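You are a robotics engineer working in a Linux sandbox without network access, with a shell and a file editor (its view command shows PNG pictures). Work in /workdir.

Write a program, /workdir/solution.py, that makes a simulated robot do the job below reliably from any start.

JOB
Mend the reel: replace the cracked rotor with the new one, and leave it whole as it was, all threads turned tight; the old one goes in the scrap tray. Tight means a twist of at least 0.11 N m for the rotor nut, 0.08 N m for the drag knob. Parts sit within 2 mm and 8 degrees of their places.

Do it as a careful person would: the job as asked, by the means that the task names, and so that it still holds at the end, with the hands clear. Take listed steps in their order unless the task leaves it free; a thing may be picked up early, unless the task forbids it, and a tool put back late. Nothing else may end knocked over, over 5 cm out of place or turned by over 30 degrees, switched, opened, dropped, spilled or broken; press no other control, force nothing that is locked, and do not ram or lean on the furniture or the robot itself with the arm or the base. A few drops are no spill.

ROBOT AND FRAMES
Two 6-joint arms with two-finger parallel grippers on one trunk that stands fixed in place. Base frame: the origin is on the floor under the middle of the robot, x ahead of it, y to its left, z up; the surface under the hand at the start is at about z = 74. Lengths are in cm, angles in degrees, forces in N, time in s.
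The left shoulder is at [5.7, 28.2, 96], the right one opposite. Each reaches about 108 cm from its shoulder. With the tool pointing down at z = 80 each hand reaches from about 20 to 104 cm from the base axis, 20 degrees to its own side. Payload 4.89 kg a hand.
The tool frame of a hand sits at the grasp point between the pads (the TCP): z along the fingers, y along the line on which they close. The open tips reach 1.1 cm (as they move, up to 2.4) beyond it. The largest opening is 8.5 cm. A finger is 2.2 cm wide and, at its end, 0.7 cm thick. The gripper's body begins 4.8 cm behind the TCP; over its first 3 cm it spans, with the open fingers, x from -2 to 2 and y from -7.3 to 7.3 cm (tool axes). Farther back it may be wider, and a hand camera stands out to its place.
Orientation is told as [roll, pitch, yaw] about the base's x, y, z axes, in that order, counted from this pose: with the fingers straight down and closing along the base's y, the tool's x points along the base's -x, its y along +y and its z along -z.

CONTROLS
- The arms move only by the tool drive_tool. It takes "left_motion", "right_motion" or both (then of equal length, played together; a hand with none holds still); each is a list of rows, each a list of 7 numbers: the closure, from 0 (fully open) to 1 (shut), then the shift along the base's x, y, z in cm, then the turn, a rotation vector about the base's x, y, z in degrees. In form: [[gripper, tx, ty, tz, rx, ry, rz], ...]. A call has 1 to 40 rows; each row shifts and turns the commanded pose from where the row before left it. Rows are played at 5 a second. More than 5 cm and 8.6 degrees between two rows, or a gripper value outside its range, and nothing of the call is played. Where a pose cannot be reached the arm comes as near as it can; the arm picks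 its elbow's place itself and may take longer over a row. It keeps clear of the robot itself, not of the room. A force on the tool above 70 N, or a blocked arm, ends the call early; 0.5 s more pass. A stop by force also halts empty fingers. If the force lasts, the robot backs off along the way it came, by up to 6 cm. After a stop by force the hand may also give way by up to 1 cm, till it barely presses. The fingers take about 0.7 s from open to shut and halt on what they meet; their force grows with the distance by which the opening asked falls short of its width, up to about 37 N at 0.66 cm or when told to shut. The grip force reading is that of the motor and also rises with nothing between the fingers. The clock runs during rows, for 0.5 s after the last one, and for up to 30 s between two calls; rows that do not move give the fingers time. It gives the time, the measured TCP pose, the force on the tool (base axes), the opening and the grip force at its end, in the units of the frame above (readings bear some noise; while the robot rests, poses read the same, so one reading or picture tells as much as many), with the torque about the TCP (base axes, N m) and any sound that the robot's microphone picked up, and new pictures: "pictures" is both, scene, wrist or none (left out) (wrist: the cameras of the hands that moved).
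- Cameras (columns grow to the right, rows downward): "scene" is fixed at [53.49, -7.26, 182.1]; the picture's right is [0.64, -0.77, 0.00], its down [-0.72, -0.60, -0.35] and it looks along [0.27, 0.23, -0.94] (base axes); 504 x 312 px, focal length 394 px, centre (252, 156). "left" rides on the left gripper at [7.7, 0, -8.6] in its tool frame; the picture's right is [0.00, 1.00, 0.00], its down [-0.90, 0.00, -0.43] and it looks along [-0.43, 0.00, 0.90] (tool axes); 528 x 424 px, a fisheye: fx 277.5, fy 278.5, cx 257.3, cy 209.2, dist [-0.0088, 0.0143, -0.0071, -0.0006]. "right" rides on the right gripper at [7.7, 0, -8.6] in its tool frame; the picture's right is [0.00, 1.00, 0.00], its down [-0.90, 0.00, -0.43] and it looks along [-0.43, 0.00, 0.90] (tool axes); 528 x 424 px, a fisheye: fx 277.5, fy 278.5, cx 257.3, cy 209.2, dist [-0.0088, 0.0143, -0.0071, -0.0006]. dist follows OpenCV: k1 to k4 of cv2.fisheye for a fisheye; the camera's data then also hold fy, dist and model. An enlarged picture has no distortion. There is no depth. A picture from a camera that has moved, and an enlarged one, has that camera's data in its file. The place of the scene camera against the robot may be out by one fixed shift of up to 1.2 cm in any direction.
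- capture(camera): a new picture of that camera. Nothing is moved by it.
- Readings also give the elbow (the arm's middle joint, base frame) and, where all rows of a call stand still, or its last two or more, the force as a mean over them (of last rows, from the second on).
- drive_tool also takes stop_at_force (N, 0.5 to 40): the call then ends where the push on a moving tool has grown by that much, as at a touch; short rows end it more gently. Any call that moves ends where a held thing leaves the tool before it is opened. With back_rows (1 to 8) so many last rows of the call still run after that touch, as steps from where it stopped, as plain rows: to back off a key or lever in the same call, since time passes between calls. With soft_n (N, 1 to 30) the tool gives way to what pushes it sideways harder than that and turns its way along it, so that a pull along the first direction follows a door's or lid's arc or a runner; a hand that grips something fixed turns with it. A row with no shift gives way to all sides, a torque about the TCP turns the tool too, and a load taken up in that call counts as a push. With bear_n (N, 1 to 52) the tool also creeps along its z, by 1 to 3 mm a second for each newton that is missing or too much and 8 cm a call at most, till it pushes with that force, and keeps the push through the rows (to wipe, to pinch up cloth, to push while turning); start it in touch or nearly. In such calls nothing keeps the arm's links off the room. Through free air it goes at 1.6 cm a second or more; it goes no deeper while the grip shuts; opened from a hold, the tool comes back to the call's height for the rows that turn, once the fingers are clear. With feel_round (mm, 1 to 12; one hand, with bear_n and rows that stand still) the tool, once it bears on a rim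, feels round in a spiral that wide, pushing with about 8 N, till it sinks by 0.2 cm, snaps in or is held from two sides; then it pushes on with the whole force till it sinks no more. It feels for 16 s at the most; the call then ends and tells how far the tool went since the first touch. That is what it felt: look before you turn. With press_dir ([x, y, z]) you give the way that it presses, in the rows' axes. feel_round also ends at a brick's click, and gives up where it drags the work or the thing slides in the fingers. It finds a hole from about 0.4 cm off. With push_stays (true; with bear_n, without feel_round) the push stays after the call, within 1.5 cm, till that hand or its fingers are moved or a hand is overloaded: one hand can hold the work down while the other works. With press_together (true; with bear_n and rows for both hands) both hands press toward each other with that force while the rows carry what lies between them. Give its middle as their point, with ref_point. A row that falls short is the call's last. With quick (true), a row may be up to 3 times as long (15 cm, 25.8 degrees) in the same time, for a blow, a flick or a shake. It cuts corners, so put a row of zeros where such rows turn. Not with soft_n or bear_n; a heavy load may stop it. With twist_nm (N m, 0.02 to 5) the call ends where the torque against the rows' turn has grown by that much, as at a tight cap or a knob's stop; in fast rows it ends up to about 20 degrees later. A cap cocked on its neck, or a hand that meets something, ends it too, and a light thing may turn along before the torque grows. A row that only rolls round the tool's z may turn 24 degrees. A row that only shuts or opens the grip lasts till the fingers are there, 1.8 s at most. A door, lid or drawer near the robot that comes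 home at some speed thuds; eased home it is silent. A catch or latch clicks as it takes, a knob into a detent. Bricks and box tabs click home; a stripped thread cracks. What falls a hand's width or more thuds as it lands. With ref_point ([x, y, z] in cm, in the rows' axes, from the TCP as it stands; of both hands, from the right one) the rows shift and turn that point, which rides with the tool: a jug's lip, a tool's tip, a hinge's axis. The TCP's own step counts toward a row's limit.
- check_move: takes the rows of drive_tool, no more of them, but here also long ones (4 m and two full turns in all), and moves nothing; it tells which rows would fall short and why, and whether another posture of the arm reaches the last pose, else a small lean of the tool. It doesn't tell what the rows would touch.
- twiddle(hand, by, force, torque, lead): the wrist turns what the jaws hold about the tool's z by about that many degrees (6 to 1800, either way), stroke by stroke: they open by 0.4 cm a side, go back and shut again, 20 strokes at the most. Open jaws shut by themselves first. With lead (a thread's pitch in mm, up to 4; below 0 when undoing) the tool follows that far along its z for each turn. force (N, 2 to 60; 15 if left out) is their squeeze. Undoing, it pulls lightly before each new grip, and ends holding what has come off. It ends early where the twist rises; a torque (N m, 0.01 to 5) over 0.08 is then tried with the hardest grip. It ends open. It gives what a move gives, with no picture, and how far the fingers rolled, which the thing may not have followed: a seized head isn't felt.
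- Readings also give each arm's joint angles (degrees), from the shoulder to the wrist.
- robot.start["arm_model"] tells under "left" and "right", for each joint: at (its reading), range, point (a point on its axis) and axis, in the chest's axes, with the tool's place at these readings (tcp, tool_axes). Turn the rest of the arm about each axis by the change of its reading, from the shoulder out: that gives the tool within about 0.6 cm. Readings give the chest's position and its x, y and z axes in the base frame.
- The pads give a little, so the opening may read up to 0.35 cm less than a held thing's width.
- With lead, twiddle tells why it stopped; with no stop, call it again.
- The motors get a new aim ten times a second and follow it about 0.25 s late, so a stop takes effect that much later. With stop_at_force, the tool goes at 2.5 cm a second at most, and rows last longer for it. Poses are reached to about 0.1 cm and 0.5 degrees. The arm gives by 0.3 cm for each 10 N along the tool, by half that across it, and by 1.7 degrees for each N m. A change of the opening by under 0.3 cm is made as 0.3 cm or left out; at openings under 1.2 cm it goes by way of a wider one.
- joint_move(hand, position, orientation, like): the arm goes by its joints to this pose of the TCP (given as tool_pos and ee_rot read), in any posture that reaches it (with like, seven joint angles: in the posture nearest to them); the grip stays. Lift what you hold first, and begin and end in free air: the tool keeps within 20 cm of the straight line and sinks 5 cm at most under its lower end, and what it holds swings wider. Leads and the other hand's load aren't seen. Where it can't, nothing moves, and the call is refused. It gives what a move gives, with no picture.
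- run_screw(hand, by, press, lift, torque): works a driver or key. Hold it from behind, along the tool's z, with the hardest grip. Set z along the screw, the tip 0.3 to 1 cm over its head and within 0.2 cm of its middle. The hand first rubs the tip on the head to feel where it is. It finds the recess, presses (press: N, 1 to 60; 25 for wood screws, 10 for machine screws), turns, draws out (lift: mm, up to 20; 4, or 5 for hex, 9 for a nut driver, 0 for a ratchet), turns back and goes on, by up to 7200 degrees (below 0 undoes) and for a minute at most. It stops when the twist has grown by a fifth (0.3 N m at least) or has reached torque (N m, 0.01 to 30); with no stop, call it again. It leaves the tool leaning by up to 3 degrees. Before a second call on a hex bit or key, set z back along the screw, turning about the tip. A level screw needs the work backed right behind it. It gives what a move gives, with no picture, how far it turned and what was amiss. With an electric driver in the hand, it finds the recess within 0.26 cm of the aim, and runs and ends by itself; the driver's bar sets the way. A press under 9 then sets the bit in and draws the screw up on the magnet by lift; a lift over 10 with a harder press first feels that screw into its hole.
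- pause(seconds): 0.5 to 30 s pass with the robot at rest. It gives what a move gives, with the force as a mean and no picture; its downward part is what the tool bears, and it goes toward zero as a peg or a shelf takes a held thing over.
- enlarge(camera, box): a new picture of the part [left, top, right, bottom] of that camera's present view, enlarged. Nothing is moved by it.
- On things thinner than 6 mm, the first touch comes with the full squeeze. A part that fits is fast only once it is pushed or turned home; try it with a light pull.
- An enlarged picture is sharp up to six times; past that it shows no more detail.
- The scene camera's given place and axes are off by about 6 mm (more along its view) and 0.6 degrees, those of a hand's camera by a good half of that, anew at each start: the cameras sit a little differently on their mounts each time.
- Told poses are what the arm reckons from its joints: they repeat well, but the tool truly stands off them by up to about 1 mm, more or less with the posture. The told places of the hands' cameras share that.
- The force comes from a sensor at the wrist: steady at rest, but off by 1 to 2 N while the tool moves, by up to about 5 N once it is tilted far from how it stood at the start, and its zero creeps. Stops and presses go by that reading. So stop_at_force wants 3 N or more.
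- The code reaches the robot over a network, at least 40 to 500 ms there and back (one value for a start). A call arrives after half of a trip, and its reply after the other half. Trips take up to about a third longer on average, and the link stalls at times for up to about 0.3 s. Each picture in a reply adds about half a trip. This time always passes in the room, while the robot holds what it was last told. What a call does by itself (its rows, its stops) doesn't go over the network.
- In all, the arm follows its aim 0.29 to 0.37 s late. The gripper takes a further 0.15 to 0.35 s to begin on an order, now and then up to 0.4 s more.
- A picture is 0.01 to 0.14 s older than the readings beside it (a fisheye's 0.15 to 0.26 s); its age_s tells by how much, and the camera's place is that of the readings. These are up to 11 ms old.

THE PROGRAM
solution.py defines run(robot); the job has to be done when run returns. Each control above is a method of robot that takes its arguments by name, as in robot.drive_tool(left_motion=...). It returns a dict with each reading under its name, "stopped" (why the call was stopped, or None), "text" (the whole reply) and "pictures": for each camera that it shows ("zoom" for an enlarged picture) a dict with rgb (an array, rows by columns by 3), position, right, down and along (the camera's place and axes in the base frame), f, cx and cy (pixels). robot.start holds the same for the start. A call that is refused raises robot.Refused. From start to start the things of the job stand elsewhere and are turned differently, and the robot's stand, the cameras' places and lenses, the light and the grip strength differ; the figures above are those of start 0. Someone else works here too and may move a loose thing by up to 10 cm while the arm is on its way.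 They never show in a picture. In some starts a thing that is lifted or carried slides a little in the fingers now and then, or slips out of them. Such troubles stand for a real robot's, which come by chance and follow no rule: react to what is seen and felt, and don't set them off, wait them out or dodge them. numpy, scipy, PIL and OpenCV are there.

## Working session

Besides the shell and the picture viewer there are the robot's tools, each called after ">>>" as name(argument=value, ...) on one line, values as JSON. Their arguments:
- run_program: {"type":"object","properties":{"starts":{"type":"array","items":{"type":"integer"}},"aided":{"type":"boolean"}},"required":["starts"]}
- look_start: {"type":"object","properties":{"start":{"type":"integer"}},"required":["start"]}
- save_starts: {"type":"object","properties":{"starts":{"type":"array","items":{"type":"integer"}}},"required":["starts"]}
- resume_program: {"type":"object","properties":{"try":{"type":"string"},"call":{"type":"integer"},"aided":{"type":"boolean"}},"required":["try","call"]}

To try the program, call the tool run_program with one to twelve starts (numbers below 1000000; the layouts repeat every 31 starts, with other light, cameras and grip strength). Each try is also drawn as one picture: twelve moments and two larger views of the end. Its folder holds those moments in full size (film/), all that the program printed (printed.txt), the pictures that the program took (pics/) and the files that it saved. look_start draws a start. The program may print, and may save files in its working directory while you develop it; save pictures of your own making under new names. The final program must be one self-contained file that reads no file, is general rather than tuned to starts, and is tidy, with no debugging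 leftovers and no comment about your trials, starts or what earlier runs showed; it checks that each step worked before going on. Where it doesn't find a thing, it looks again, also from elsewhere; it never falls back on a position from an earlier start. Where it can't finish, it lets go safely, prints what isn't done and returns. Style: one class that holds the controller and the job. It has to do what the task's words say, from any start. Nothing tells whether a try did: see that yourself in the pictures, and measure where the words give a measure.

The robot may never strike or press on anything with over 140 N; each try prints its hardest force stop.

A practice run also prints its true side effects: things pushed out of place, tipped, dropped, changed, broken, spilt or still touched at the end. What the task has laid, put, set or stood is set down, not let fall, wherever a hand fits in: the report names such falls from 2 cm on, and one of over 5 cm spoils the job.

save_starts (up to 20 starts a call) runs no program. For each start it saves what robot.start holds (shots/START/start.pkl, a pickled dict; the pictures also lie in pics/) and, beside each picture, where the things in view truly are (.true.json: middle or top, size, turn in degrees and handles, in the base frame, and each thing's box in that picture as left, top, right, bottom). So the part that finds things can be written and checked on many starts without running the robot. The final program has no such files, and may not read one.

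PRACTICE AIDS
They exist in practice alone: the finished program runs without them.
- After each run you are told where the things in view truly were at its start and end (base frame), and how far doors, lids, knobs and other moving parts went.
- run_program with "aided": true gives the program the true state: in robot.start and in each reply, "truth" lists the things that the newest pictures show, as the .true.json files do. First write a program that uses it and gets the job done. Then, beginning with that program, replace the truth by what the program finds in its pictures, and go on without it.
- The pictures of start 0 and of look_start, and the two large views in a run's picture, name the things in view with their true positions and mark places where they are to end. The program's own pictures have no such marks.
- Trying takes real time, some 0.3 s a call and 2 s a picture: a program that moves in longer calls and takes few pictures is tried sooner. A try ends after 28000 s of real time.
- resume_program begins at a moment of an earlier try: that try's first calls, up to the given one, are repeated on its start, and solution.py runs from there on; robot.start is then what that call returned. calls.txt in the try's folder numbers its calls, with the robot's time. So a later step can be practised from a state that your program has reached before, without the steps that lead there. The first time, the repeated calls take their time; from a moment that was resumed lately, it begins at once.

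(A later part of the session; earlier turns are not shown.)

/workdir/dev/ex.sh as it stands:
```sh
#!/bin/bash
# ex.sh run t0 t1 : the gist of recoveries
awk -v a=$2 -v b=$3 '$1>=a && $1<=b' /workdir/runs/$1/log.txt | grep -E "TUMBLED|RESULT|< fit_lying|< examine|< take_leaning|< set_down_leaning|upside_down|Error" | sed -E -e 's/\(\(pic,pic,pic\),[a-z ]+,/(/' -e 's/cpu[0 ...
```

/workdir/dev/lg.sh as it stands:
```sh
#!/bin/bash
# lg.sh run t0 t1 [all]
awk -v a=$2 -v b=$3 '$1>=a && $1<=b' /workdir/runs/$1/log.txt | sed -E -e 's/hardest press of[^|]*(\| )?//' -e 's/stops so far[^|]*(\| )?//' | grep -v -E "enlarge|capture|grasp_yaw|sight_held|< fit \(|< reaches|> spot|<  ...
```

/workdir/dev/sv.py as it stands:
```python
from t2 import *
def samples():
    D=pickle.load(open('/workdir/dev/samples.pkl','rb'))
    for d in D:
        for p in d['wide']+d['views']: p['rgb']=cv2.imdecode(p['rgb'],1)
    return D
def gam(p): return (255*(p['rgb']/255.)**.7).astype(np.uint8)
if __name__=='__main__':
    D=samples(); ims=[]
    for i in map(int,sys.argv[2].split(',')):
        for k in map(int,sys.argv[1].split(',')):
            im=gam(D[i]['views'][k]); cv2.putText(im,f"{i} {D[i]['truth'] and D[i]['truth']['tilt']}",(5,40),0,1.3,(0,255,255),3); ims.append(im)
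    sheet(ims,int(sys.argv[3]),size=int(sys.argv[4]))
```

```bash
cd /workdir; for s in 62 64 66 67 68 69 71 73 75 76 77 79; do echo "== $s"; grep RESULT runs/018_start$s/log.txt | sed -E 's/ +/ /g; s/RESULT //' | cut -c1-110; done
```

```text
== 62
 146.6 drag knob out0.5: ok 19s tilt 0
 265.4 drag knob in0.3: ok 92s tilt 0
 388.1 spool tumble: ok 90s tilt 0
 516.6 spool tumble: ok 93s tilt 0
 622.0 spool spacer out0.4: ok 79s tilt 0
 729.9 spool spacer in0.7: ok 83s tilt 0
 818.2 new rotor -: ok 80s tilt 0
 858.1 new rotor in0.2: ok 7s tilt 0
== 64
 211.8 drag knob out0.8: ok 83s tilt 0
 495.7 drag knob tumble: ok 250s tilt 0
 607.0 spool out0.1: ok 85s tilt 0
 798.5 spool in0.9: ok 163s tilt 0
 841.7 new rotor in1.0: ok 5s tilt 99
== 66
 217.2 drag knob out0.3: ok 88s tilt 0
 267.9 spool tumble: ok 18s tilt 0
 321.1 spool spacer tumble: ok 18s tilt 0
 373.6 spool spacer tumble: ok 19s tilt 0
 518.3 new rotor in0.1: rotor lies where the hand can't take it 105s tilt 0 at [95.9, 25.3, 77.1]
 690.7 click wheel tumble: ok 138s tilt 0
 935.6 rotor nut tumble: ok 137s tilt 0
== 67
 191.1 drag knob out0.7: ok 69s tilt 0
 234.1 drag knob tumble: ok 15s tilt 0
 338.7 spool tumble: ok 75s tilt 0
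 557.8 spool spacer out0.0: the spool spacer can't be found 195s tilt 0 at [62.5, -15.5, 74.5]
 731.1 new rotor tumble: ok 126s tilt 0
 773.3 new rotor in0.5: ok 15s tilt 0
 812.0 click wheel out0.9: ok 15s tilt 0
 920.3 rotor nut out0.8: ok 16s tilt 0
== 68
 196.7 drag knob out0.8: ok 76s tilt 0
 221.3 drag knob -: ok 15s tilt 0
 490.4 spool out0.4: cap 245s tilt 180 at [33.7, 17.0, 3.1]
 675.4 spool spacer out0.2: the spool spacer can't be found 160s tilt 90 at [-86.5, -68.7, 0.8]
 826.9 click wheel out0.9: ok 130s tilt 0
== 69
 166.6 drag knob tumble: ok 20s tilt 0
 367.4 spool tumble: ok 167s tilt 0
 606.8 new rotor tumble: ok 173s tilt 0
 663.2 new rotor tumble: ok 19s tilt 0
 711.7 spool spacer out0.5: ok 20s tilt 0
 988.3 click wheel out0.3: cap 251s
== 71
 142.0 drag knob out0.6: ok 18s tilt 0
 321.5 spool out0.4: ok 155s tilt 0
 477.3 spool spacer out0.0: ok 129s tilt 0
 630.6 spool spacer in0.3: ok 128s tilt 0
 783.4 click wheel tumble: ok 125s tilt 0
 894.1 new rotor in0.6: ok 83s tilt 0
== 73
 196.2 drag knob tumble: ok 71s tilt 0
 308.7 spool tumble: ok 82s tilt 0
 350.1 spool spacer out0.9: ok 16s tilt 0
 500.4 click wheel tumble: ok 122s tilt 0
 689.0 click wheel in0.2: ok 165s tilt 0
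 732.1 new rotor in0.6: ok 17s tilt 0
 781.5 new rotor tumble: ok 15s tilt 0
1005.5 rotor nut out0.9: ok 124s tilt 0
== 75
 245.0 new rotor tumble: rotor lies where the hand can't take it 185s tilt 99 at [85.7, 2.2, 77.4]
 360.0 drag knob out0.8: ok 16s tilt 0
 466.5 drag knob tumble: ok 70s tilt 0
 570.9 spool tumble: ok 76s tilt 0
 671.3 spool spacer out0.2: ok 75s tilt 0
 850.6 click wheel tumble: ok 151s tilt 0
== 76
 248.8 drag knob out0.4: ok 124s tilt 0
 294.9 drag knob in0.1: ok 22s tilt 0
 480.7 spool out0.7: ok 162s tilt 0
 698.8 spool in0.0: ok 192s tilt 0
 756.8 new rotor in1.0: ok 15s tilt 0
1022.8 spool spacer out0.1: the spool spacer can't be found 234s tilt 180 at [23.1, -85.3, 0.5]
== 77
 247.6 drag knob out0.1: ok 130s tilt 0
 294.4 drag knob in0.0: ok 24s tilt 0
 399.7 spool out0.6: ok 81s tilt 0
 505.8 spool in0.1: ok 81s tilt 0
 554.9 new rotor tumble: ok 15s tilt 0
 590.8 new rotor in0.7: ok 6s tilt 99
 849.3 spool spacer out0.1: the spool spacer can't be found 244s tilt 0 at [29.3, 23.1, 0.5]
== 79
 393.9 drag knob out0.7: cap 263s tilt 143 at [74.8, 10.1, 75.2]
 580.4 spool out0.2: ok 165s tilt 0
 625.6 spool spacer out1.0: ok 18s tilt 0
 899.5 spool spacer in0.7: cap 246s tilt 90 at [76.9, 8.5, 74.8]
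```

```bash
cd /workdir; N=70 W=160 dev/lg.sh 018_start62 20 120
```

```text
 25.6 < calibrate -> [81.99,14.96,86.1] [-0.08,-0.04,0.01,0.13,-0.16,0.05]
 31.2 #21 l n7 sf4.0 p[82.0,15.04,97.23] e[0.01,0.08,1.48] r[0.1,-0.2,0.2] F[-0.5,0.1,0.7] w0.0 g32.1 stop 6  FORCE
 33.7 < bail_heading ([81.99,14.96,83.18]) -> 177.50 T rotor [87.91,23.17] z74.0 hd283.0 tilt0 T cracked rotor [82.0,15.0] z83.2 hd180.0 tilt0
 33.7 < survey -> None table 73.98 axis [81.99,14.96] tray [89.5,-14.0,60.0] worker left
 33.7 > take (drag knob) 
 42.9 > unscrew (drag knob) 
```

```bash
cd /workdir; N=50 W=170 dev/lg.sh 018_start62 729 860 | grep -v "^ *[0-9.]* #"
```

```text
 729.9 < fit_lying ((pic,pic),spool spacer,[64.25,8.0]) -> ([64.25,7.96,74.09],tilt2,0.79) 
 729.9 < upside_down ((pic,pic),spool spacer,[64.23,7.96,73.98]) -> False 
 729.9 < examine -> ([64.23,7.96,73.98],[123.01,0.0,0.0]) T [64.2,7.9,74.5] tilt0 yaw10.0 at729.9
 729.9 < find -> ([64.23,7.96,73.98],[123.01,0.0,0.0]) 
 729.9 < stand_up -> None 
 729.9 < recover -> None 
 729.9 RESULT spool spacer in0.7: ok 83s tilt 0
 729.9 > take (new rotor) 
 729.9 > approach (new rotor) 
 738.4 < bail_heading ([87.91,23.12,74.0]) -> -77.00 T rotor [87.91,23.17] z74.0 hd283.0 tilt0 T cracked rotor [82.0,15.0] z83.2 hd180.0 tilt0
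 738.4 < approach -> False 
 738.4 < take -> False {width=1.60,hang=3.26}
 738.4 TUMBLED new rotor -
 738.4 > recover (new rotor) 
 742.9 > stand_up (new rotor) 
 742.9 > find (new rotor,None) 
 744.8 < suspects (new rotor) -> ((0.61,[87.75,22.75]),(0.34,[88.75,-11.0]),(0.19,[85.5,15.75])) 
 744.8 > examine (new rotor,[87.91,23.12,73.98]) 
 744.8 < suspects (new rotor) -> ((0.61,[87.75,22.75]),(0.34,[88.75,-11.0]),(0.19,[85.5,15.75])) 
 756.0 < fit_lying ((pic,pic),new rotor,[87.75,22.75]) -> ([87.84,23.17,74.01],tilt1,0.31) 
 756.0 < examine -> ([87.87,23.14,73.98],[-77.5,0.0,0.0]) T [88.2,21.9,77.1] tilt0 yaw13.0 at756.0
 756.0 < find -> ([87.87,23.14,73.98],[-77.5,0.0,0.0]) 
 756.0 > shift_fallen (new rotor,[87.87,23.14,73.98],[-77.5,0.0,0.0],()) 
 756.0 < free_spot (new rotor,{'left'}) -> [53.0,2.25] 
 756.0 > take_leaning (new rotor,ns) 
 779.8 > back_out () 
 786.0 < back_out -> True 
 786.0 < take_leaning -> True {cost=0.00,pose=[88.09,23.35,78.26,0.0,0.0,-137.5],width=4.20,pitch=0.00,height=78.26,slant=0,belt=(1.50,3.85),offset=[0.3,0.0,-1.61],hang=5
 786.0 > set_down_leaning ([53.0,1.95,78.26,0.0,0.0,90.0]) 
 800.7 > back_out () 
 806.5 < back_out -> True 
 806.5 < set_down_leaning -> True 
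 806.5 < shift_fallen -> [53.0,2.25] 
 806.5 > find (new rotor,[53.0,2.25]) 
 806.5 > examine (new rotor,[53.0,2.25]) 
 808.6 < suspects (new rotor) -> ((0.64,[53.0,2.75])) 
 818.2 < fit_lying ((pic,pic),new rotor,[53.0,2.75]) -> ([53.25,2.65,74.09],tilt2,0.38) 
 818.2 < examine -> ([53.14,2.58,73.98],[150.35,0.0,0.0]) T [52.1,3.1,77.1] tilt0 yaw-119.0 at818.2
 818.2 < find -> ([53.14,2.58,73.98],[150.35,0.0,0.0]) 
 818.2 < stand_up -> None 
 818.2 < recover -> None 
 818.2 RESULT new rotor -: ok 80s tilt 0
 818.2 > take (new rotor) 
 818.2 > approach (new rotor) 
 828.5 < bail_heading ([53.16,2.53,73.98]) -> 151.00 T rotor [53.24,2.47] z74.0 hd151.0 tilt0 T cracked rotor [82.0,15.0] z83.2 hd180.0 tilt0
 834.2 < approach -> True 
 842.4 < bail_heading ([53.2,2.53,73.98],151.00,14) -> 150.00 T rotor [53.24,2.47] z74.0 hd151.0 tilt0 T cracked rotor [82.0,15.0] z83.2 hd180.0 tilt0
 844.9 < take -> True {offset=[-0.03,-0.01,5.55],width=4.20,hang=5.60,force=0.30,turn=90.10}
 846.2 INJECT new rotor 0.24 row 8/20
```

```bash
cd /workdir; N=30 W=170 dev/lg.sh 018_start68 196 207; cat dev/pv.py; cat dev/tr.py | head -30
```

```text
 196.7 < fit_lying ((pic,pic),drag knob,[60.5,4.25]) -> ([60.72,4.19,74.02],tilt0,0.36) 
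 196.7 < examine -> ([60.72,4.2,74.01],[135.3,0.0,0.0]) T [60.7,4.1,75.2] tilt0 yaw135.0 at196.7
 196.7 < find -> ([60.72,4.2,74.01],[135.3,0.0,0.0]) 
 196.7 < stand_up -> None 
 196.7 < recover -> None 
 196.7 RESULT drag knob out0.8: ok 76s tilt 0
 196.7 > take (drag knob) 
 196.7 > approach (drag knob) 
 206.5 < approach -> False 
 206.5 < take -> False {width=3.80,hang=3.69}
 206.5 TUMBLED drag knob -
 206.5 > recover (drag knob) 
# pv.py run out cols n1 n2 ...
import sys,pickle,cv2,numpy as np
from PIL import Image
def load(run):
    P=pickle.load(open(f'/workdir/runs/{run}/pics.pkl','rb'))
    for p in P.values(): p['rgb']=cv2.imdecode(p['rgb'],1)
    return P
def sheet(ims,cols,out='/workdir/dev/m.png',size=400):
    ims=[cv2.resize(i,(size,int(size*i.shape[0]/i.shape[1])),interpolation=cv2.INTER_AREA) for i in ims]
    M=np.zeros((size*((len(ims)+cols-1)//cols),size*cols,3),np.uint8)
    for k,i in enumerate(ims): M[k//cols*size:k//cols*size+i.shape[0],k%cols*size:k%cols*size+size]=i
    Image.fromarray(M).save(out)
if __name__=='__main__':
    ims=[]; C={}
    for a in sys.argv[2:]:
        run,ns=a.split(':'); P=C.setdefault(run,load(run))
        for n in ns.split(','):
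            im=(255*(P[int(n)]['rgb']/255.)**.75).astype(np.uint8); cv2.putText(im,n,(5,25),0,.9,(0,255,255),2); ims.append(im)
    sheet(ims,int(sys.argv[1]))
# tr.py run name... : changes of the true pose over the pictures
import sys,pickle,numpy as np
P=pickle.load(open(f'/workdir/runs/{sys.argv[1]}/pics.pkl','rb'))
for name in sys.argv[2:]:
    last=None
    for n,p in P.items():
        t=p['truth'].get(name)
        if t:
            v=np.r_[t['centre'],t['yaw'],t['tilt']]
            if last is None or np.abs(v-last)[:3].max()>0.05 or np.abs(v-last)[3:].max()>0.9:
                print(name,n,'t%.0f'%t['at'],np.round(v,2).tolist()); last=v
```

```bash
cd /workdir; for r in runs/014_* runs/015_*; do grep -H -E "held thing left" $r/log.txt | sed -E 's/runs.//; s/.log.txt//; s/ +/ /g; s/ e\[.*stopped in/ stop/; s/: the held thing.*//' | cut -c1-130; done
```

```text
014_start42: 126.1 #46 l n24 p[64.84, 5.01, 93.6] stop row 20 (left hand)
015_start33: 645.1 #321 l n16 p[80.6, 5.07, 98.04] stop row 15 (left hand)
015_start34: 448.4 #203 r n4 p[66.79, -16.37, 91.28] stop row 4 (right hand)
015_start34: 468.4 #221 r n4 p[67.01, -15.8, 91.99] stop row 4 (right hand)
015_start38: 333.9 #111 r n9 p[64.64, 4.24, 90.63] stop row 9 (right hand)
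015_start38: 358.8 #124 r n22 {'stop_at_force': 10} p[81.9, -4.99, 93.38] stop row 10 (right hand)
015_start40: 353.6 #124 l n1 p[51.7, -10.02, 86.63] stop row 1 (left hand)
015_start40: 680.3 #301 l n12 p[66.44, 18.05, 95.96] stop row 5 (left hand)
015_start41: 674.9 #285 l n2 p[54.14, 0.51, 84.64] stop row 2 (left hand)
015_start41: 741.0 #327 l n13 p[79.08, 5.53, 100.21] stop row 12 (left hand)
015_start41: 772.8 #349 l n12 p[71.02, 17.82, 96.66] stop row 5 (left hand)
```

```bash
cd /workdir; N=200 W=150 dev/lg.sh 015_start34 0 1000 | grep -E "^ *[0-9.]+ (>|<) (transfer|take|lay_aside|mount|unscrew|screw_on|scrap|survey|recover)" | awk '{printf "%s %s %s %s %s | ", $1,$2,$3,$4,$5} END{print ""}' | cut -c1-2500; cat runs/015_start34/printed.txt | tail -5; ls runs/015_start34
```

```text
0.0 > survey ()  | 35.1 < survey -> None | 35.1 > transfer (drag knob,g) | 35.1 > take (drag knob) | 43.2 > unscrew (drag knob) | 120.7 < unscrew -> True | 122.1 < take -> True | 122.1 > lay_aside (drag knob) | 133.0 < lay_aside -> True | 133.0 < transfer -> None | 133.0 > transfer (spool,g)  | 133.0 > take (spool)  | 148.3 < take -> True | 148.3 > lay_aside (spool)  | 159.5 < lay_aside -> True | 159.5 < transfer -> None | 162.5 > transfer (spool spacer,g) | 162.5 > take (spool spacer) | 173.3 < take -> True | 173.3 > lay_aside (spool spacer) | 184.8 < lay_aside -> True | 184.8 < transfer -> None | 184.8 > transfer (click wheel,g) | 184.8 > take (click wheel) | 198.1 < take -> True | 198.1 > lay_aside (click wheel) | 209.7 < lay_aside -> True | 209.7 < transfer -> None | 209.7 > transfer (rotor nut,g) | 209.7 > take (rotor nut) | 219.3 > unscrew (rotor nut) | 293.8 < unscrew -> True | 297.1 < take -> True | 297.1 > lay_aside (rotor nut) | 308.2 < lay_aside -> True | 308.2 < transfer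 -> None | 308.2 > transfer (cracked rotor,g) | 308.2 > take (cracked rotor) | 325.7 < take -> True | 325.7 > scrap (cracked rotor) | 339.8 < scrap -> True | 339.8 < transfer -> None | 339.8 > transfer (new rotor,g) | 344.1 > take (new rotor) | 375.1 < take -> True | 375.1 > lay_aside (new rotor,{left=1,right=-1}) | 389.6 < lay_aside -> True | 394.8 > take (new rotor) | 411.1 < take -> True | 411.1 > mount (new rotor) | 432.0 < mount -> True | 432.0 < transfer -> None | 432.0 > transfer (rotor nut,g) | 432.0 > take (rotor nut) | 446.6 < take -> True | 446.6 > mount (rotor nut) | 448.4 < mount -> False | 448.4 > recover (rotor nut) | 453.1 < recover -> None | 453.1 > take (rotor nut) | 466.8 < take -> True | 466.8 > mount (rotor nut) | 468.4 < mount -> False | 468.4 > recover (rotor nut) | 473.1 < recover -> None | 473.1 > take (rotor nut) | 492.4 < take -> True | 492.4 > mount (rotor nut) | 505.0 > screw_on (rotor nut) | 716.1 < screw_on -> False | 718.9 < mount -> False | 718.9 > recover (rotor nut) | 723.0 < recover -> None | 723.0 > take (rotor nut) | 730.6 > unscrew (rotor nut) | 740.6 < unscrew -> True | 744.2 < take -> True | 744.2 > mount (rotor nut) | 754.2 > screw_on (rotor nut) | 967.8 < screw_on -> False | 970.6 < mount -> False | 970.6 > recover (rotor nut) | 974.7 < recover -> None | 974.7 > take (rotor nut) | 982.2 > unscrew (rotor nut) | 992.0 < unscrew -> True | 995.6 < take -> True | 995.6 > mount (rotor nut) | 
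Stopped: the rotor nut could not be moved to its place. Not done: fit the rotor nut; fit the click wheel; fit the spool spacer; fit the spool; fit the drag knob.
sim time 1774.6 calls 541
calls.txt
film
film.png
log.txt
pics
pics.pkl
printed.txt
solution.py
```

```bash
cd /workdir; echo 67; N=22 dev/ex.sh 018_start67 360 558; echo 69; N=22 dev/ex.sh 018_start69 730 990
```

```text
67
 363.0 TUMBLED spool spacer out0.0
 378.6 < fit_lying ([62.5,-15.75]) -> ([62.57,-15.45,74.07],tilt3,0.57) 
 378.6 < examine -> None T [62.5,-15.5,74.5] tilt0 yaw-92.0
 392.6 < fit_lying ([72.25,-8.0]) -> ([72.42,-6.92,74.87],tilt94,-0.29) 
 392.6 < examine -> None T [62.5,-15.5,74.5] tilt0 yaw-92.0
 411.0 < fit_lying ([76.25,-14.0]) -> ([76.32,-13.12,74.9],tilt95,0.02) 
 411.0 < examine -> None T [62.5,-15.5,74.5] tilt0 yaw-92.0
 459.3 < fit_lying ([76.5,-27.0]) -> ([75.07,-27.23,74.93],tilt97,0.01) 
 459.3 < examine -> None T [62.5,-15.5,74.5] tilt0 yaw-92.0
 473.4 < fit_lying ([82.25,-17.0]) -> ([83.09,-17.36,74.8],tilt83,0.16) 
 473.4 < examine -> None T [62.5,-15.5,74.5] tilt0 yaw-92.0
 488.8 < fit_lying ([56.0,-28.0]) -> ([56.43,-29.09,74.84],tilt83,0.31) 
 488.8 < examine -> None T [62.5,-15.5,74.5] tilt0 yaw-92.0
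 502.8 < fit_lying ([67.75,-32.75]) -> ([66.38,-31.79,74.96],tilt97,0.32) 
 502.8 < examine -> None T [62.5,-15.5,74.5] tilt0 yaw-92.0
 516.7 < fit_lying ([60.25,-17.75]) -> ([59.13,-18.49,74.88],tilt94,0.32) 
 516.7 < examine -> None T [62.5,-15.5,74.5] tilt0 yaw-92.0
 530.7 < fit_lying ([58.25,-22.25]) -> ([58.07,-23.43,74.8],tilt80,0.34) 
 530.7 < examine -> None T [62.5,-15.5,74.5] tilt0 yaw-92.0
 544.4 < fit_lying ([65.25,-18.75]) -> ([64.88,-18.24,74.79],tilt80,0.38) 
 544.4 < examine -> None T [62.5,-15.5,74.5] tilt0 yaw-92.0
 557.8 < fit_lying ([64.0,-17.75]) -> ([63.4,-16.53,74.99],tilt101,0.41) 
69
 737.0 TUMBLED click wheel out0.3
 758.4 < fit_lying ([57.07,11.18]) -> ([55.73,10.88,75.23],tilt80,0.14) 
 758.4 < examine -> None T [82.0,-5.0,89.0] tilt0 yaw-90.0
 775.8 < fit_lying ([66.0,-3.5]) -> ([67.23,-4.17,75.24],tilt78,0.44) 
 775.8 < examine -> None T [82.0,-5.0,89.0] tilt0 yaw-90.0
 798.8 < fit_lying ([78.78,-1.18]) -> ([79.17,-0.08,75.26],tilt90,0.27) 
 798.8 < examine -> None T [82.0,-5.0,89.0] tilt0 yaw-90.0
 822.2 < fit_lying ([80.19,-5.65]) -> ([79.57,-6.05,75.42],tilt101,0.13) 
 822.2 < examine -> None T [82.0,-5.0,89.0] tilt0 yaw-90.0
 846.7 < fit_lying ([51.0,3.0]) -> ([52.32,4.13,75.28],tilt91,0.20) 
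 846.7 < examine -> None T [82.0,-5.0,89.0] tilt0 yaw-90.0
 882.5 < fit_lying ([55.5,2.25]) -> ([55.9,2.62,75.38],tilt98,0.19) 
 882.5 < examine -> None T [82.0,-5.0,89.0] tilt0 yaw-90.0
 921.6 < fit_lying ([53.5,1.5]) -> ([51.79,0.62,75.25],tilt84,0.22) 
 921.6 < examine -> None T [82.0,-5.0,89.0] tilt0 yaw-90.0
 955.2 < fit_lying ([54.75,7.5]) -> ([54.95,6.41,75.31],tilt92,0.32) 
 955.2 < examine -> None T [82.0,-5.0,89.0] tilt0 yaw-90.0
 971.7 < fit_lying ([58.25,2.25]) -> ([58.19,3.49,75.43],tilt102,0.21) 
 971.7 < examine -> None T [82.0,-5.0,89.0] tilt0 yaw-90.0
 988.3 < fit_lying ([54.0,1.75]) -> ([52.33,0.34,75.25],tilt85,0.23) 
 988.3 < examine -> None T [82.0,-5.0,89.0] tilt0 yaw-90.0
 988.3 RESULT click wheel out0.3: cap 251s
```

```bash
cd /workdir; echo 79; N=22 dev/ex.sh 018_start79 120 394;  N=22 dev/ex.sh 018_start79 650 900; echo 75;  N=22 dev/ex.sh 018_start75 50 246; echo 66; N=22 dev/ex.sh 018_start66 410 519
```

```text
79
 130.5 TUMBLED drag knob out0.7
 151.2 < fit_lying ([74.5,9.75]) -> ([74.45,9.49,76.17],tilt143,0.44) 
 151.2 < examine -> ([74.45,9.49,76.17],[59.75,142.79,87.37]) T [74.8,10.1,75.2] tilt143 yaw153.0
 178.7 < take_leaning -> False {cost=6.74,pose=[74.03,9.51,77.51,17.95,-11.12,-99.13],width=3.80,pitch=45.00,height=76.63,slant=135,offset=[-0.75,0.0,-1.81]}
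 192.7 < fit_lying ([74.5,9.75]) -> ([74.49,9.45,76.17],tilt143,0.43) 
 192.7 < examine -> ([74.49,9.45,76.17],[63.3,142.76,92.53]) T [74.8,10.1,75.2] tilt143 yaw153.0
 224.8 < take_leaning -> False {cost=6.79,pose=[74.02,9.47,77.65,-17.96,11.09,84.42],width=3.80,pitch=-45.00,height=76.73,slant=-135,offset=[0.75,0.0,-1.96]}
 238.0 < fit_lying ([74.5,9.75]) -> ([74.43,9.49,76.16],tilt144,0.41) 
 238.0 < examine -> ([74.43,9.49,76.16],[59.23,144.29,89.34]) T [74.8,10.1,75.2] tilt143 yaw153.0
 270.2 < take_leaning -> False {cost=7.32,pose=[74.03,9.54,77.5,-17.4,12.51,80.47],width=3.80,pitch=-45.00,height=76.63,slant=-135,offset=[0.75,0.0,-1.81]}
 283.2 < fit_lying ([74.5,9.75]) -> ([74.46,9.48,76.17],tilt142,0.43) 
 283.2 < examine -> ([74.46,9.48,76.17],[62.34,142.19,96.22]) T [74.8,10.1,75.2] tilt143 yaw153.0
 311.1 < take_leaning -> False {cost=7.36,pose=[74.03,9.46,77.5,18.17,-10.55,-96.58],width=3.80,pitch=45.00,height=76.62,slant=135,offset=[-0.75,0.0,-1.81]}
 324.7 < fit_lying ([74.5,9.75]) -> ([74.45,9.49,76.17],tilt142,0.44) 
 324.7 < examine -> ([74.45,9.49,76.17],[62.52,142.15,96.35]) T [74.8,10.1,75.2] tilt143 yaw153.0
 351.9 < take_leaning -> False {cost=7.46,pose=[74.26,9.98,78.14,10.16,-25.75,-109.98],width=3.80,pitch=27.00,height=77.40,slant=117,offset=[-1.05,0.0,-2.26]}
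 365.8 < fit_lying ([74.5,9.75]) -> ([74.41,9.48,76.15],tilt145,0.43) 
 365.8 < examine -> ([74.41,9.48,76.15],[56.5,144.75,87.09]) T [74.8,10.1,75.2] tilt143 yaw153.0
 393.9 < take_leaning -> False {cost=7.47,pose=[73.9,8.82,77.43,24.09,-0.41,-84.44],width=3.80,pitch=54.00,height=76.37,slant=153,offset=[-0.9,0.0,-1.96]}
 393.9 RESULT drag knob out0.7: cap 263s tilt 143 at [74.8,10.1,75.2]
 653.6 TUMBLED spool spacer in0.7
 690.2 < fit_lying ([62.93,10.16]) -> ([63.25,11.34,74.79],tilt87,-0.10) 
 690.2 < examine -> None T [76.9,8.5,74.8] tilt90 yaw23.0
 743.0 < fit_lying ([53.75,3.25]) -> ([55.01,1.86,74.78],tilt84,-0.30) 
 743.0 < examine -> None T [76.9,8.5,74.8] tilt90 yaw23.0
 760.2 < fit_lying ([66.0,-20.75]) -> ([66.61,-21.07,74.79],tilt87,0.29) 
 760.2 < examine -> None T [76.9,8.5,74.8] tilt90 yaw23.0
 783.0 < fit_lying ([68.0,-32.5]) -> ([69.41,-31.22,74.87],tilt88,0.30) 
 783.0 < examine -> None T [76.9,8.5,74.8] tilt90 yaw23.0
 799.9 < fit_lying ([77.5,-17.5]) -> ([78.85,-18.4,74.99],tilt101,0.32) 
 799.9 < examine -> None T [76.9,8.5,74.8] tilt90 yaw23.0
 816.4 < fit_lying ([68.75,-19.75]) -> ([67.89,-20.28,74.99],tilt94,0.29) 
 816.4 < examine -> None T [76.9,8.5,74.8] tilt90 yaw23.0
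 833.3 < fit_lying ([71.0,-32.25]) -> ([72.09,-32.67,75.02],tilt104,0.35) 
 833.3 < examine -> None T [76.9,8.5,74.8] tilt90 yaw23.0
 855.3 < fit_lying ([69.5,8.0]) -> ([69.58,7.46,74.78],tilt84,-0.30) 
 855.3 < examine -> None T [76.9,8.5,74.8] tilt90 yaw23.0
 877.4 < fit_lying ([74.5,-18.25]) -> ([73.7,-18.85,74.95],tilt93,0.31) 
 877.4 < examine -> None T [76.9,8.5,74.8] tilt90 yaw23.0
 899.5 < fit_lying ([40.75,9.25]) -> ([42.28,8.93,74.78],tilt85,-0.31) 
 899.5 < examine -> None T [76.9,8.5,74.8] tilt90 yaw23.0
 899.5 RESULT spool spacer in0.7: cap 246s tilt 90 at [76.9,8.5,74.8]
75
 59.6 TUMBLED new rotor tumble
 98.2 < fit_lying ([76.0,-53.0]) -> ([82.73,-54.02,76.69],tilt100,0.08) 
 98.2 < examine -> None T [85.7,2.2,77.4] tilt99 yaw110.0
 115.8 < fit_lying ([82.0,-55.25]) -> ([78.99,-54.61,77.29],tilt109,0.09) 
 115.8 < examine -> None T [85.7,2.2,77.4] tilt99 yaw110.0
 134.1 < fit_lying ([64.5,-54.5]) -> ([65.41,-57.56,74.73],tilt17,0.06) 
 134.1 < examine -> None T [85.7,2.2,77.4] tilt99 yaw110.0
 163.0 < fit_lying ([65.5,-56.0]) -> ([71.91,-54.17,76.4],tilt68,0.02) 
 163.0 < examine -> None T [85.7,2.2,77.4] tilt99 yaw110.0
 180.3 < fit_lying ([59.0,-54.0]) -> ([58.51,-54.18,76.6],tilt94,0.03) 
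 180.3 < examine -> None T [85.7,2.2,77.4] tilt99 yaw110.0
 197.9 < fit_lying ([71.0,-53.25]) -> ([78.36,-54.09,76.86],tilt102,0.08) 
 197.9 < examine -> None T [85.7,2.2,77.4] tilt99 yaw110.0
 222.8 < fit_lying ([59.5,-55.25]) -> ([59.59,-57.41,74.54],tilt13,0.06) 
 222.8 < examine -> None T [85.7,2.2,77.4] tilt99 yaw110.0
 245.0 < fit_lying ([87.0,2.5]) -> ([88.98,3.16,76.66],tilt98,0.36) 
 245.0 < examine -> ([88.98,3.16,76.66],[-157.48,98.03,-165.26]) T [85.7,2.2,77.4] tilt99 yaw110.0
 245.0 RESULT new rotor tumble: rotor lies where the hand can't take it 185s tilt 99 at [85.7,2.2,77.4]
66
 413.3 TUMBLED new rotor in0.1
 441.3 < fit_lying ([85.0,12.0]) -> ([85.31,14.13,77.74],tilt76,0.25) 
 441.3 < examine -> ([85.31,14.13,77.74],[-112.13,76.18,88.89]) T [85.4,10.8,78.6] tilt75 yaw67.0
 479.4 < take_leaning -> False {cost=2.04,pose=[84.41,14.61,79.53,29.06,1.88,-103.23],width=5.20,pitch=-45.00,height=76.47,slant=-72,offset=[0.75,0.0,-1.9]}
 493.0 < fit_lying ([84.17,11.32]) -> ([85.52,7.35,76.33],tilt55,0.17) 
 493.0 < examine -> None T [95.9,25.3,77.1] tilt0 yaw79.0
 518.3 < fit_lying ([92.5,25.25]) -> ([94.53,25.47,74.06],tilt1,0.36) 
 518.3 < examine -> ([94.59,25.45,74.01],[-10.88,0.0,0.0]) T [95.9,25.3,77.1] tilt0 yaw79.0
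 518.3 RESULT new rotor in0.1: rotor lies where the hand can't take it 105s tilt 0 at [95.9,25.3,77.1]
```

```bash
cd /workdir; grep "< survey" runs/018_start79/log.txt; N=14 W=190 dev/lg.sh 018_start79 152 180;  N=14 W=190 dev/lg.sh 018_start79 325 353 | tail -9; grep -E "pic[0-9]+" runs/018_start79/log.txt | awk '($1>140 && $1<152) || ($1>653 && $1<735) {printf "%s:%s:%s ", $1,$3,$NF}'
```

```text
  35.0 < survey   -> None table 74.00 axis [81.99, 5.06] tray [72.75, -23.0, 12.0] worker left
 172.0 #68 l n10 sf4.0 p[73.64,9.77,78.7] e[-0.39,0.26,1.19] r[18.1,-10.9,-99.2] F[-0.8,1.2,0.1] w5.23 g0.1 stop 10  FORCE
 172.0 > back_out () 
 178.7 < back_out -> True 
 178.7 < take_leaning -> False {cost=6.74,pose=[74.03,9.51,77.51,17.95,-11.12,-99.13],width=3.80,pitch=45.00,height=76.63,slant=135,belt=(0.05,1.20),offset=[-0.75,0.0,-1.81],hang=3.90}
 178.7 < shift_fallen -> [74.81,10.12,75.22] 
 178.7 > find (drag knob,[74.81,10.12,75.22]) 
 178.7 > examine (drag knob,[74.81,10.12,75.22]) 
 345.2 #136 l n10 sf4.0 p[74.18,10.67,79.43] e[-0.08,0.69,1.29] r[10.5,-25.9,-110.3] F[-1.4,1.2,2.6] w5.21 g0.1 stop 9  FORCE
 345.2 > back_out () 
 351.9 < back_out -> True 
 351.9 < take_leaning -> False {cost=7.46,pose=[74.26,9.98,78.14,10.16,-25.75,-109.98],width=3.80,pitch=27.00,height=77.40,slant=117,belt=(0.05,1.20),offset=[-1.05,0.0,-2.26],hang=4.36}
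 351.9 < shift_fallen -> [74.79,10.14,75.23] 
 351.9 > find (drag knob,[74.79,10.14,75.23]) 
 351.9 > examine (drag knob,[74.79,10.14,75.23]) 
141.5:capture:pic18 144.2:enlarge:pic19 147.2:enlarge:pic20 151.2:enlarge:pic21 658.1:enlarge:pic71 658.1:enlarge:pic72 658.1:capture:pic73 658.1:enlarge:pic74 658.1:enlarge:pic75 658.1:enlarge:pic76 664.8:capture:pic77 664.8:enlarge:pic78 664.8:enlarge:pic79 664.8:enlarge:pic80 670.0:capture:pic81 670.0:enlarge:pic82 670.0:enlarge:pic83 670.0:enlarge:pic84 676.1:capture:pic85 676.1:enlarge:pic86 680.6:capture:pic87 683.2:enlarge:pic88 686.2:enlarge:pic89 690.2:enlarge:pic90 697.1:capture:pic91 697.1:enlarge:pic92 697.1:enlarge:pic93 697.1:enlarge:pic94 706.1:capture:pic95 706.1:enlarge:pic96 706.1:enlarge:pic97 706.1:enlarge:pic98 711.4:capture:pic99 711.4:enlarge:pic100 711.4:enlarge:pic101 711.4:enlarge:pic102 717.5:capture:pic103 717.5:enlarge:pic104 717.5:enlarge:pic105 717.5:enlarge:pic106 723.3:capture:pic107 723.3:enlarge:pic108 723.3:enlarge:pic109 723.3:enlarge:pic110 733.3:capture:pic111 
```

```bash
cd /workdir; grep "< survey" runs/018_start66/log.txt; N=14 W=190 dev/lg.sh 018_start66 442 480;  grep -E "pic[0-9]+" runs/018_start66/log.txt | awk '($1>413 && $1<500) {printf "%s:%s:%s ", $1,$3,$NF}'; grep "< survey" runs/018_start75/log.txt; grep -E "pic[0-9]+" runs/018_start75/log.txt | awk '($1>223 && $1<250) {printf "%s:%s:%s ", $1,$3,$NF}'
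```

```text
  34.9 < survey   -> None table 74.01 axis [81.99, 4.92] tray [81.0, -23.0, 0.0] worker left
 468.6 > back_out () 
 473.4 #218 l n5 p[82.02,14.99,95.42] e[-0.01,-0.01,-7.16] r[29.0,1.8,-103.0] F[0.1,-1.0,0.5] w0.0 g8.9 stop 4  LEFT
 479.4 < back_out -> False 
 479.4 < take_leaning -> False {cost=2.04,pose=[84.41,14.61,79.53,29.06,1.88,-103.23],width=5.20,pitch=-45.00,height=76.47,slant=-72,belt=(0.05,0.85),offset=[0.75,0.0,-1.9],hang=8.37}
 479.4 < shift_fallen -> [84.17,11.32,78.49] 
 479.4 > find (new rotor,[84.17,11.32,78.49]) 
 479.4 > examine (new rotor,[84.17,11.32,78.49]) 
419.4:enlarge:pic57 419.4:enlarge:pic58 419.4:capture:pic59 419.4:enlarge:pic60 419.4:enlarge:pic61 419.4:enlarge:pic62 426.0:capture:pic63 426.0:enlarge:pic64 426.0:enlarge:pic65 426.0:enlarge:pic66 431.5:capture:pic67 434.3:enlarge:pic68 437.3:enlarge:pic69 441.3:enlarge:pic70 483.3:capture:pic71 486.0:enlarge:pic72 489.0:enlarge:pic73 493.0:enlarge:pic74   27.7 < survey   -> None table 73.97 axis [82.03, 15.01] tray [86.0, -20.0, 6.0] worker left
237.1:capture:pic77 239.2:enlarge:pic78 241.6:enlarge:pic79 245.0:enlarge:pic80 
```

```bash
cd /workdir; python3 dev/pv.py 3 018_start79:18,20,73,77 018_start66:67 018_start75:77
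```

```text
(no output)
```

View /workdir/dev/m.png

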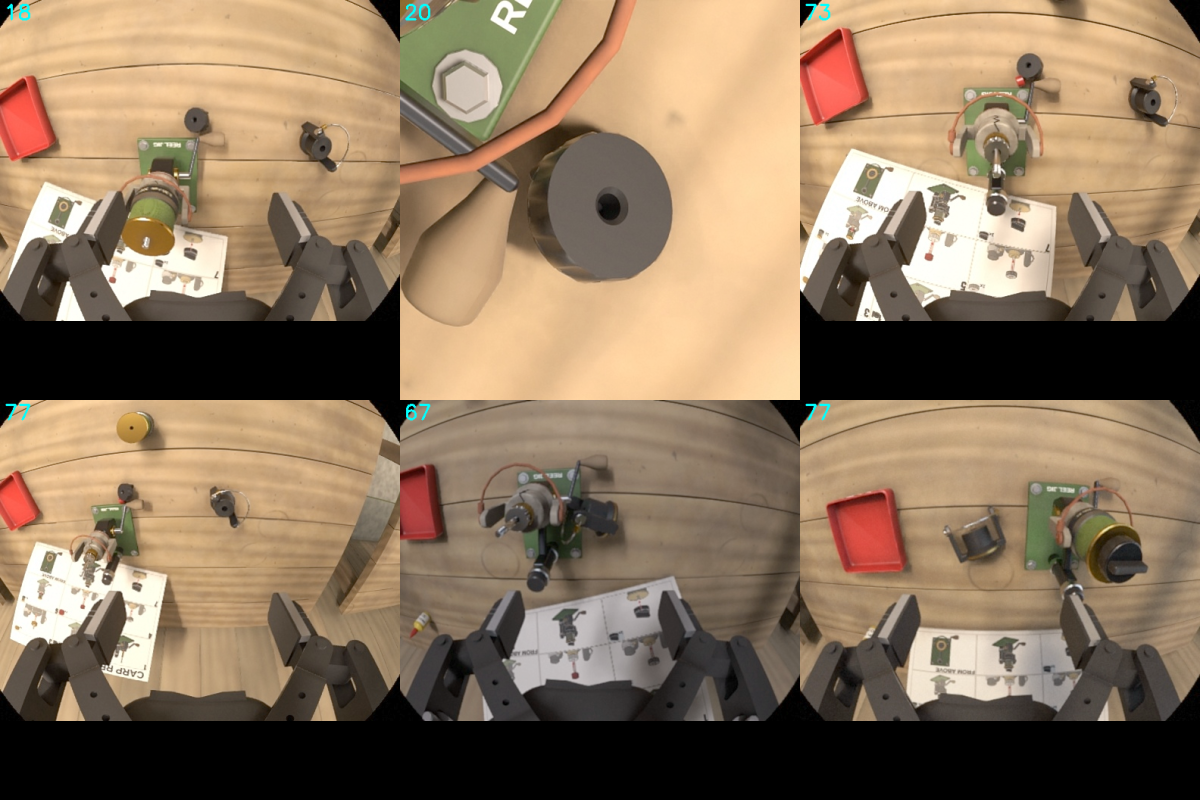

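```bash
cd /workdir; cat dev/t8.py dev/t12.py dev/t2.py dev/mk2.py; cat dev/t16.py | head -40
```

```text
from sv import *
import re
def setup(d):
    L=open(f"/workdir/runs/{d['run'].split('/')[-1]}/log.txt").read(); m=re.search(r'axis (\[.*?\]) tray (\[.*?\]) worker (\w+)',L)
    j.axis=np.array(eval(m[1])); j.tray=np.array(eval(m[2])); j.worker=j.hand=m[3]; j.old_rotor.home=180.; j.tray=np.r_[j.tray[:2],0]
    for w in d['wide']:
        t=j.spot_tray(w)
        if t is not None and j.distance(t,j.tray)<1.5: j.tray=t
    T={}
    for w in d['wide']: T.update(w['truth'])
    for p in j.parts:
        t=T.get({'new rotor':'rotor'}.get(p.name,p.name)); p.place=None; p.on_reel=False
        if t and p.name!=d['name']:
            c=np.array(t['centre'][:2])
            if j.is_rotor(p) and t['tilt']<5: b=np.radians(t['yaw']-90); c=c-1.3*np.array([np.cos(b),np.sin(b)])
            p.place=np.r_[c,t['foot_top_z'][0]]; p.on_reel=p.place[2]>80
if __name__=='__main__':
  for i,d in enumerate(samples()):
    setup(d); c=d['truth']['centre']; out=[]
    for w in d['wide']:
        seen=j.colours(w,75)['seen'][j.distance(GRID,c)<.3].any()
        out.append(('' if seen else 'UNSEEN ')+' '.join(('*%.1f:%.2f'%(j.distance(q,c),e) if j.distance(q,c)<PT[d['name']].radius+.5 else '(%.0f,%.0f):%.2f'%(*q,e)) for e,q in j.suspects(w,PT[d['name']])[:2]))
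    print(i,d['name'][-5:],' | '.join(out))
from t8 import *
import time,warnings
D=samples(); res=pickle.load(open('poses.pkl','rb'))
for i,d in enumerate(D):
    setup(d); p=PT[d['name']]; f,R=res[i]
    with warnings.catch_warnings():
        warnings.simplefilter('ignore'); a=R.as_euler('ZYZ',degrees=True)
    if p.bore and d['truth']['tilt']>170: m=f+R.apply(p.height/2*UP); f=np.r_[m[:2],74+p.height]; a=np.array([0,180.,0])
    t0=time.time(); W=sorted(j.leaning_grips(p,f,a),key=lambda w:w.cost); dt=time.time()-t0
    if W:
        w=W[0]; lean=np.degrees(np.arccos(j.rotation(w.pose[3:]).apply(UP)[2]))
        drop=w.height-74-( -(j.rotation([0,w.pitch,0]).apply((j.rotation(w.pose[3:]).inv().apply(f+Rotation.from_euler('ZYZ',a,degrees=True).apply(p.skin.points)-w.pose[:3])))[:,2].min()))
        print(i,d['name'][-5:],'tilt%.0f n%d cost%.2f w%.1f lean%.0f rpy%s slant%d pitch%d ->tilt%.0f drop%.2f off%s %.1fs'%(a[1],len(W),w.cost,w.width,lean,w.pose[3:].round(),w.slant,w.pitch,abs(j.wrapped(w.pitch-w.slant)),drop,w.offset.round(2),dt))
    else: print(i,d['name'][-5:],'tilt%.0f NONE %.1fs'%(a[1],dt))
import sys; sys.path.insert(0,'/workdir/dev')
from pv import *; import reel; from reel import *
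class Fake:
    def __init__(s,n=0): s.start=pickle.load(open(f'/workdir/shots/{n}/start.pkl','rb'))
j=ReelRepair(Fake()); PT={p.name:p for p in j.parts}
def draw(pic,P,col=(0,255,255),im=None):
    im=(255*(pic['rgb']/255.)**.75).astype(np.uint8) if im is None else im
    for u,v in j.project(pic,P): cv2.circle(im,(int(u*16),int(v*16)),22,col,-1,cv2.LINE_AA,4)
    return im
if __name__=='__main__':
  P=load('011_start1'); ims=[]
  for n,name in ((21,'spool spacer'),(24,'click wheel'),(27,'rotor nut'),(77,'new rotor')):
    p=PT[name]; g=np.array([82.02,14.96,74.03+p.seat]); pic=P[n]
    f,s=j.fit(pic,p,g,0.12); ray=f-pic['position']; print(n,np.round(f-g,2),s)
    for blur in (.07,.035,.02):
        print('  ',blur,[round(float(j.match(pic,(f+j.rim_points([r],ray)[0])[None],j.rim_points([r],ray)[1],blur)[0]),2) for r in p.rims])
    ims.append(draw(pic,f+j.rim_points(p.rims,ray)[0]))
  sheet(ims,2,size=528)
# collects the examine triples of runs into ex.pkl
import sys,re,pickle,os,numpy as np
out=pickle.load(open('ex.pkl','rb')) if os.path.exists('ex.pkl') else []
have={d['run'] for d in out}
for run in sys.argv[1:]:
    if run in have: continue
    P=pickle.load(open(f'/workdir/runs/{run}/pics.pkl','rb')); last=[]; wide=None; table=74
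    for l in open(f'/workdir/runs/{run}/log.txt'):
        m=re.search(r'table ([\d.]+) axis',l)
        if m: table=float(m[1])
        m=re.search(r'(enlarge|capture).* pic(\d+)',l)
        if m and m[1]=='enlarge': last=(last+[int(m[2])])[-3:]
        if m and m[1]=='capture': wide=int(m[2])
        m=re.search(r'< fit_lying \(\(pic,pic,pic\),([a-z ]+),(\[.*?\])\)',l)
        if m:
            n={'new rotor':'rotor'}.get(m[1],m[1]); T=[P[k]['truth'][n] for k in last if n in P[k]['truth']]
            out.append(dict(run=run,t=float(l.split()[0]),name=m[1],xy=np.array(eval(m[2])),views=[P[k] for k in last],wide=P[wide],truth=T[-1] if T else None,table=table))
pickle.dump(out,open('ex.pkl','wb')); print(len(out))
from sv import *
from multiprocessing import Pool
import warnings; warnings.simplefilter('ignore'); cv2.setNumThreads(1)
def allsamples():
    X=pickle.load(open('/workdir/dev/ex.pkl','rb'))
    for d in X:
        for p in [d['wide']]+d['views']:
            if p['rgb'].ndim<3: p['rgb']=cv2.imdecode(p['rgb'],1)
    rng=np.random.default_rng(0)
    for i,d in enumerate(samples()):
        X.append(dict(run='old',t=i,name=d['name'],xy=np.array(d['truth']['centre'][:2])+rng.uniform(-1,1,2)*(.2+.2*PT[d['name']].radius),views=[d['views'][k] for k in (0,3,4)],wide=d['wide'][1],truth=d['truth'],table=74.))
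    return X
def one(i):
    d=X[i]; p=PT[d['name']]; j.table=d['table']; j.colours(d['wide'],74); t=d['truth']
    f,R,s=j.fit_lying(d['views'],p,d['xy']); so=np.median([j.stands_out(v,p,f,R) for v in d['views']])
    c=f+R.apply(p.height/2*UP+(1.3*np.array([1,0,0]) if j.is_rotor(p) else 0)); tilt=np.degrees(np.arccos(R.apply(UP)[2]))
    return i,f,R,s,so,tilt,np.linalg.norm(c-t['centre']) if t else 99
X=allsamples()
if __name__=='__main__':
    for a in sys.argv[2:]: exec(a,reel.__dict__)
    idx=[i for i,d in enumerate(X) if any(k in d['name'] for k in sys.argv[1].split(','))]
    with Pool(2) as pool: R=pool.map(one,idx)
    import collections; good=collections.defaultdict(list)
    for i,f,Rr,s,so,tilt,e in R:
        d=X[i]; t=d['truth']; tt=t['tilt'] if t else -1; dt=abs(tilt-tt)
        if PT[d['name']].bore: dt=min(dt,abs(180-tilt-tt))
        if dt>10 or e>.6: print(i,d['run'][4:],d['t'],d['name'][-5:],'fit %.0f true %d s%.2f so%.2f e%.2f'%(tilt,tt,s,so,e))
        else: good[d['name']].append((s,so,e,dt))
    for k,v in good.items(): v=np.array(v); print(k,len(v),'min score %.2f min so %.2f max e %.2f max dt %.0f'%(*v.min(0)[:2],*v.max(0)[2:]))
    pickle.dump({r[0]:r[1:3] for r in R},open('poses2.pkl','wb'))
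```

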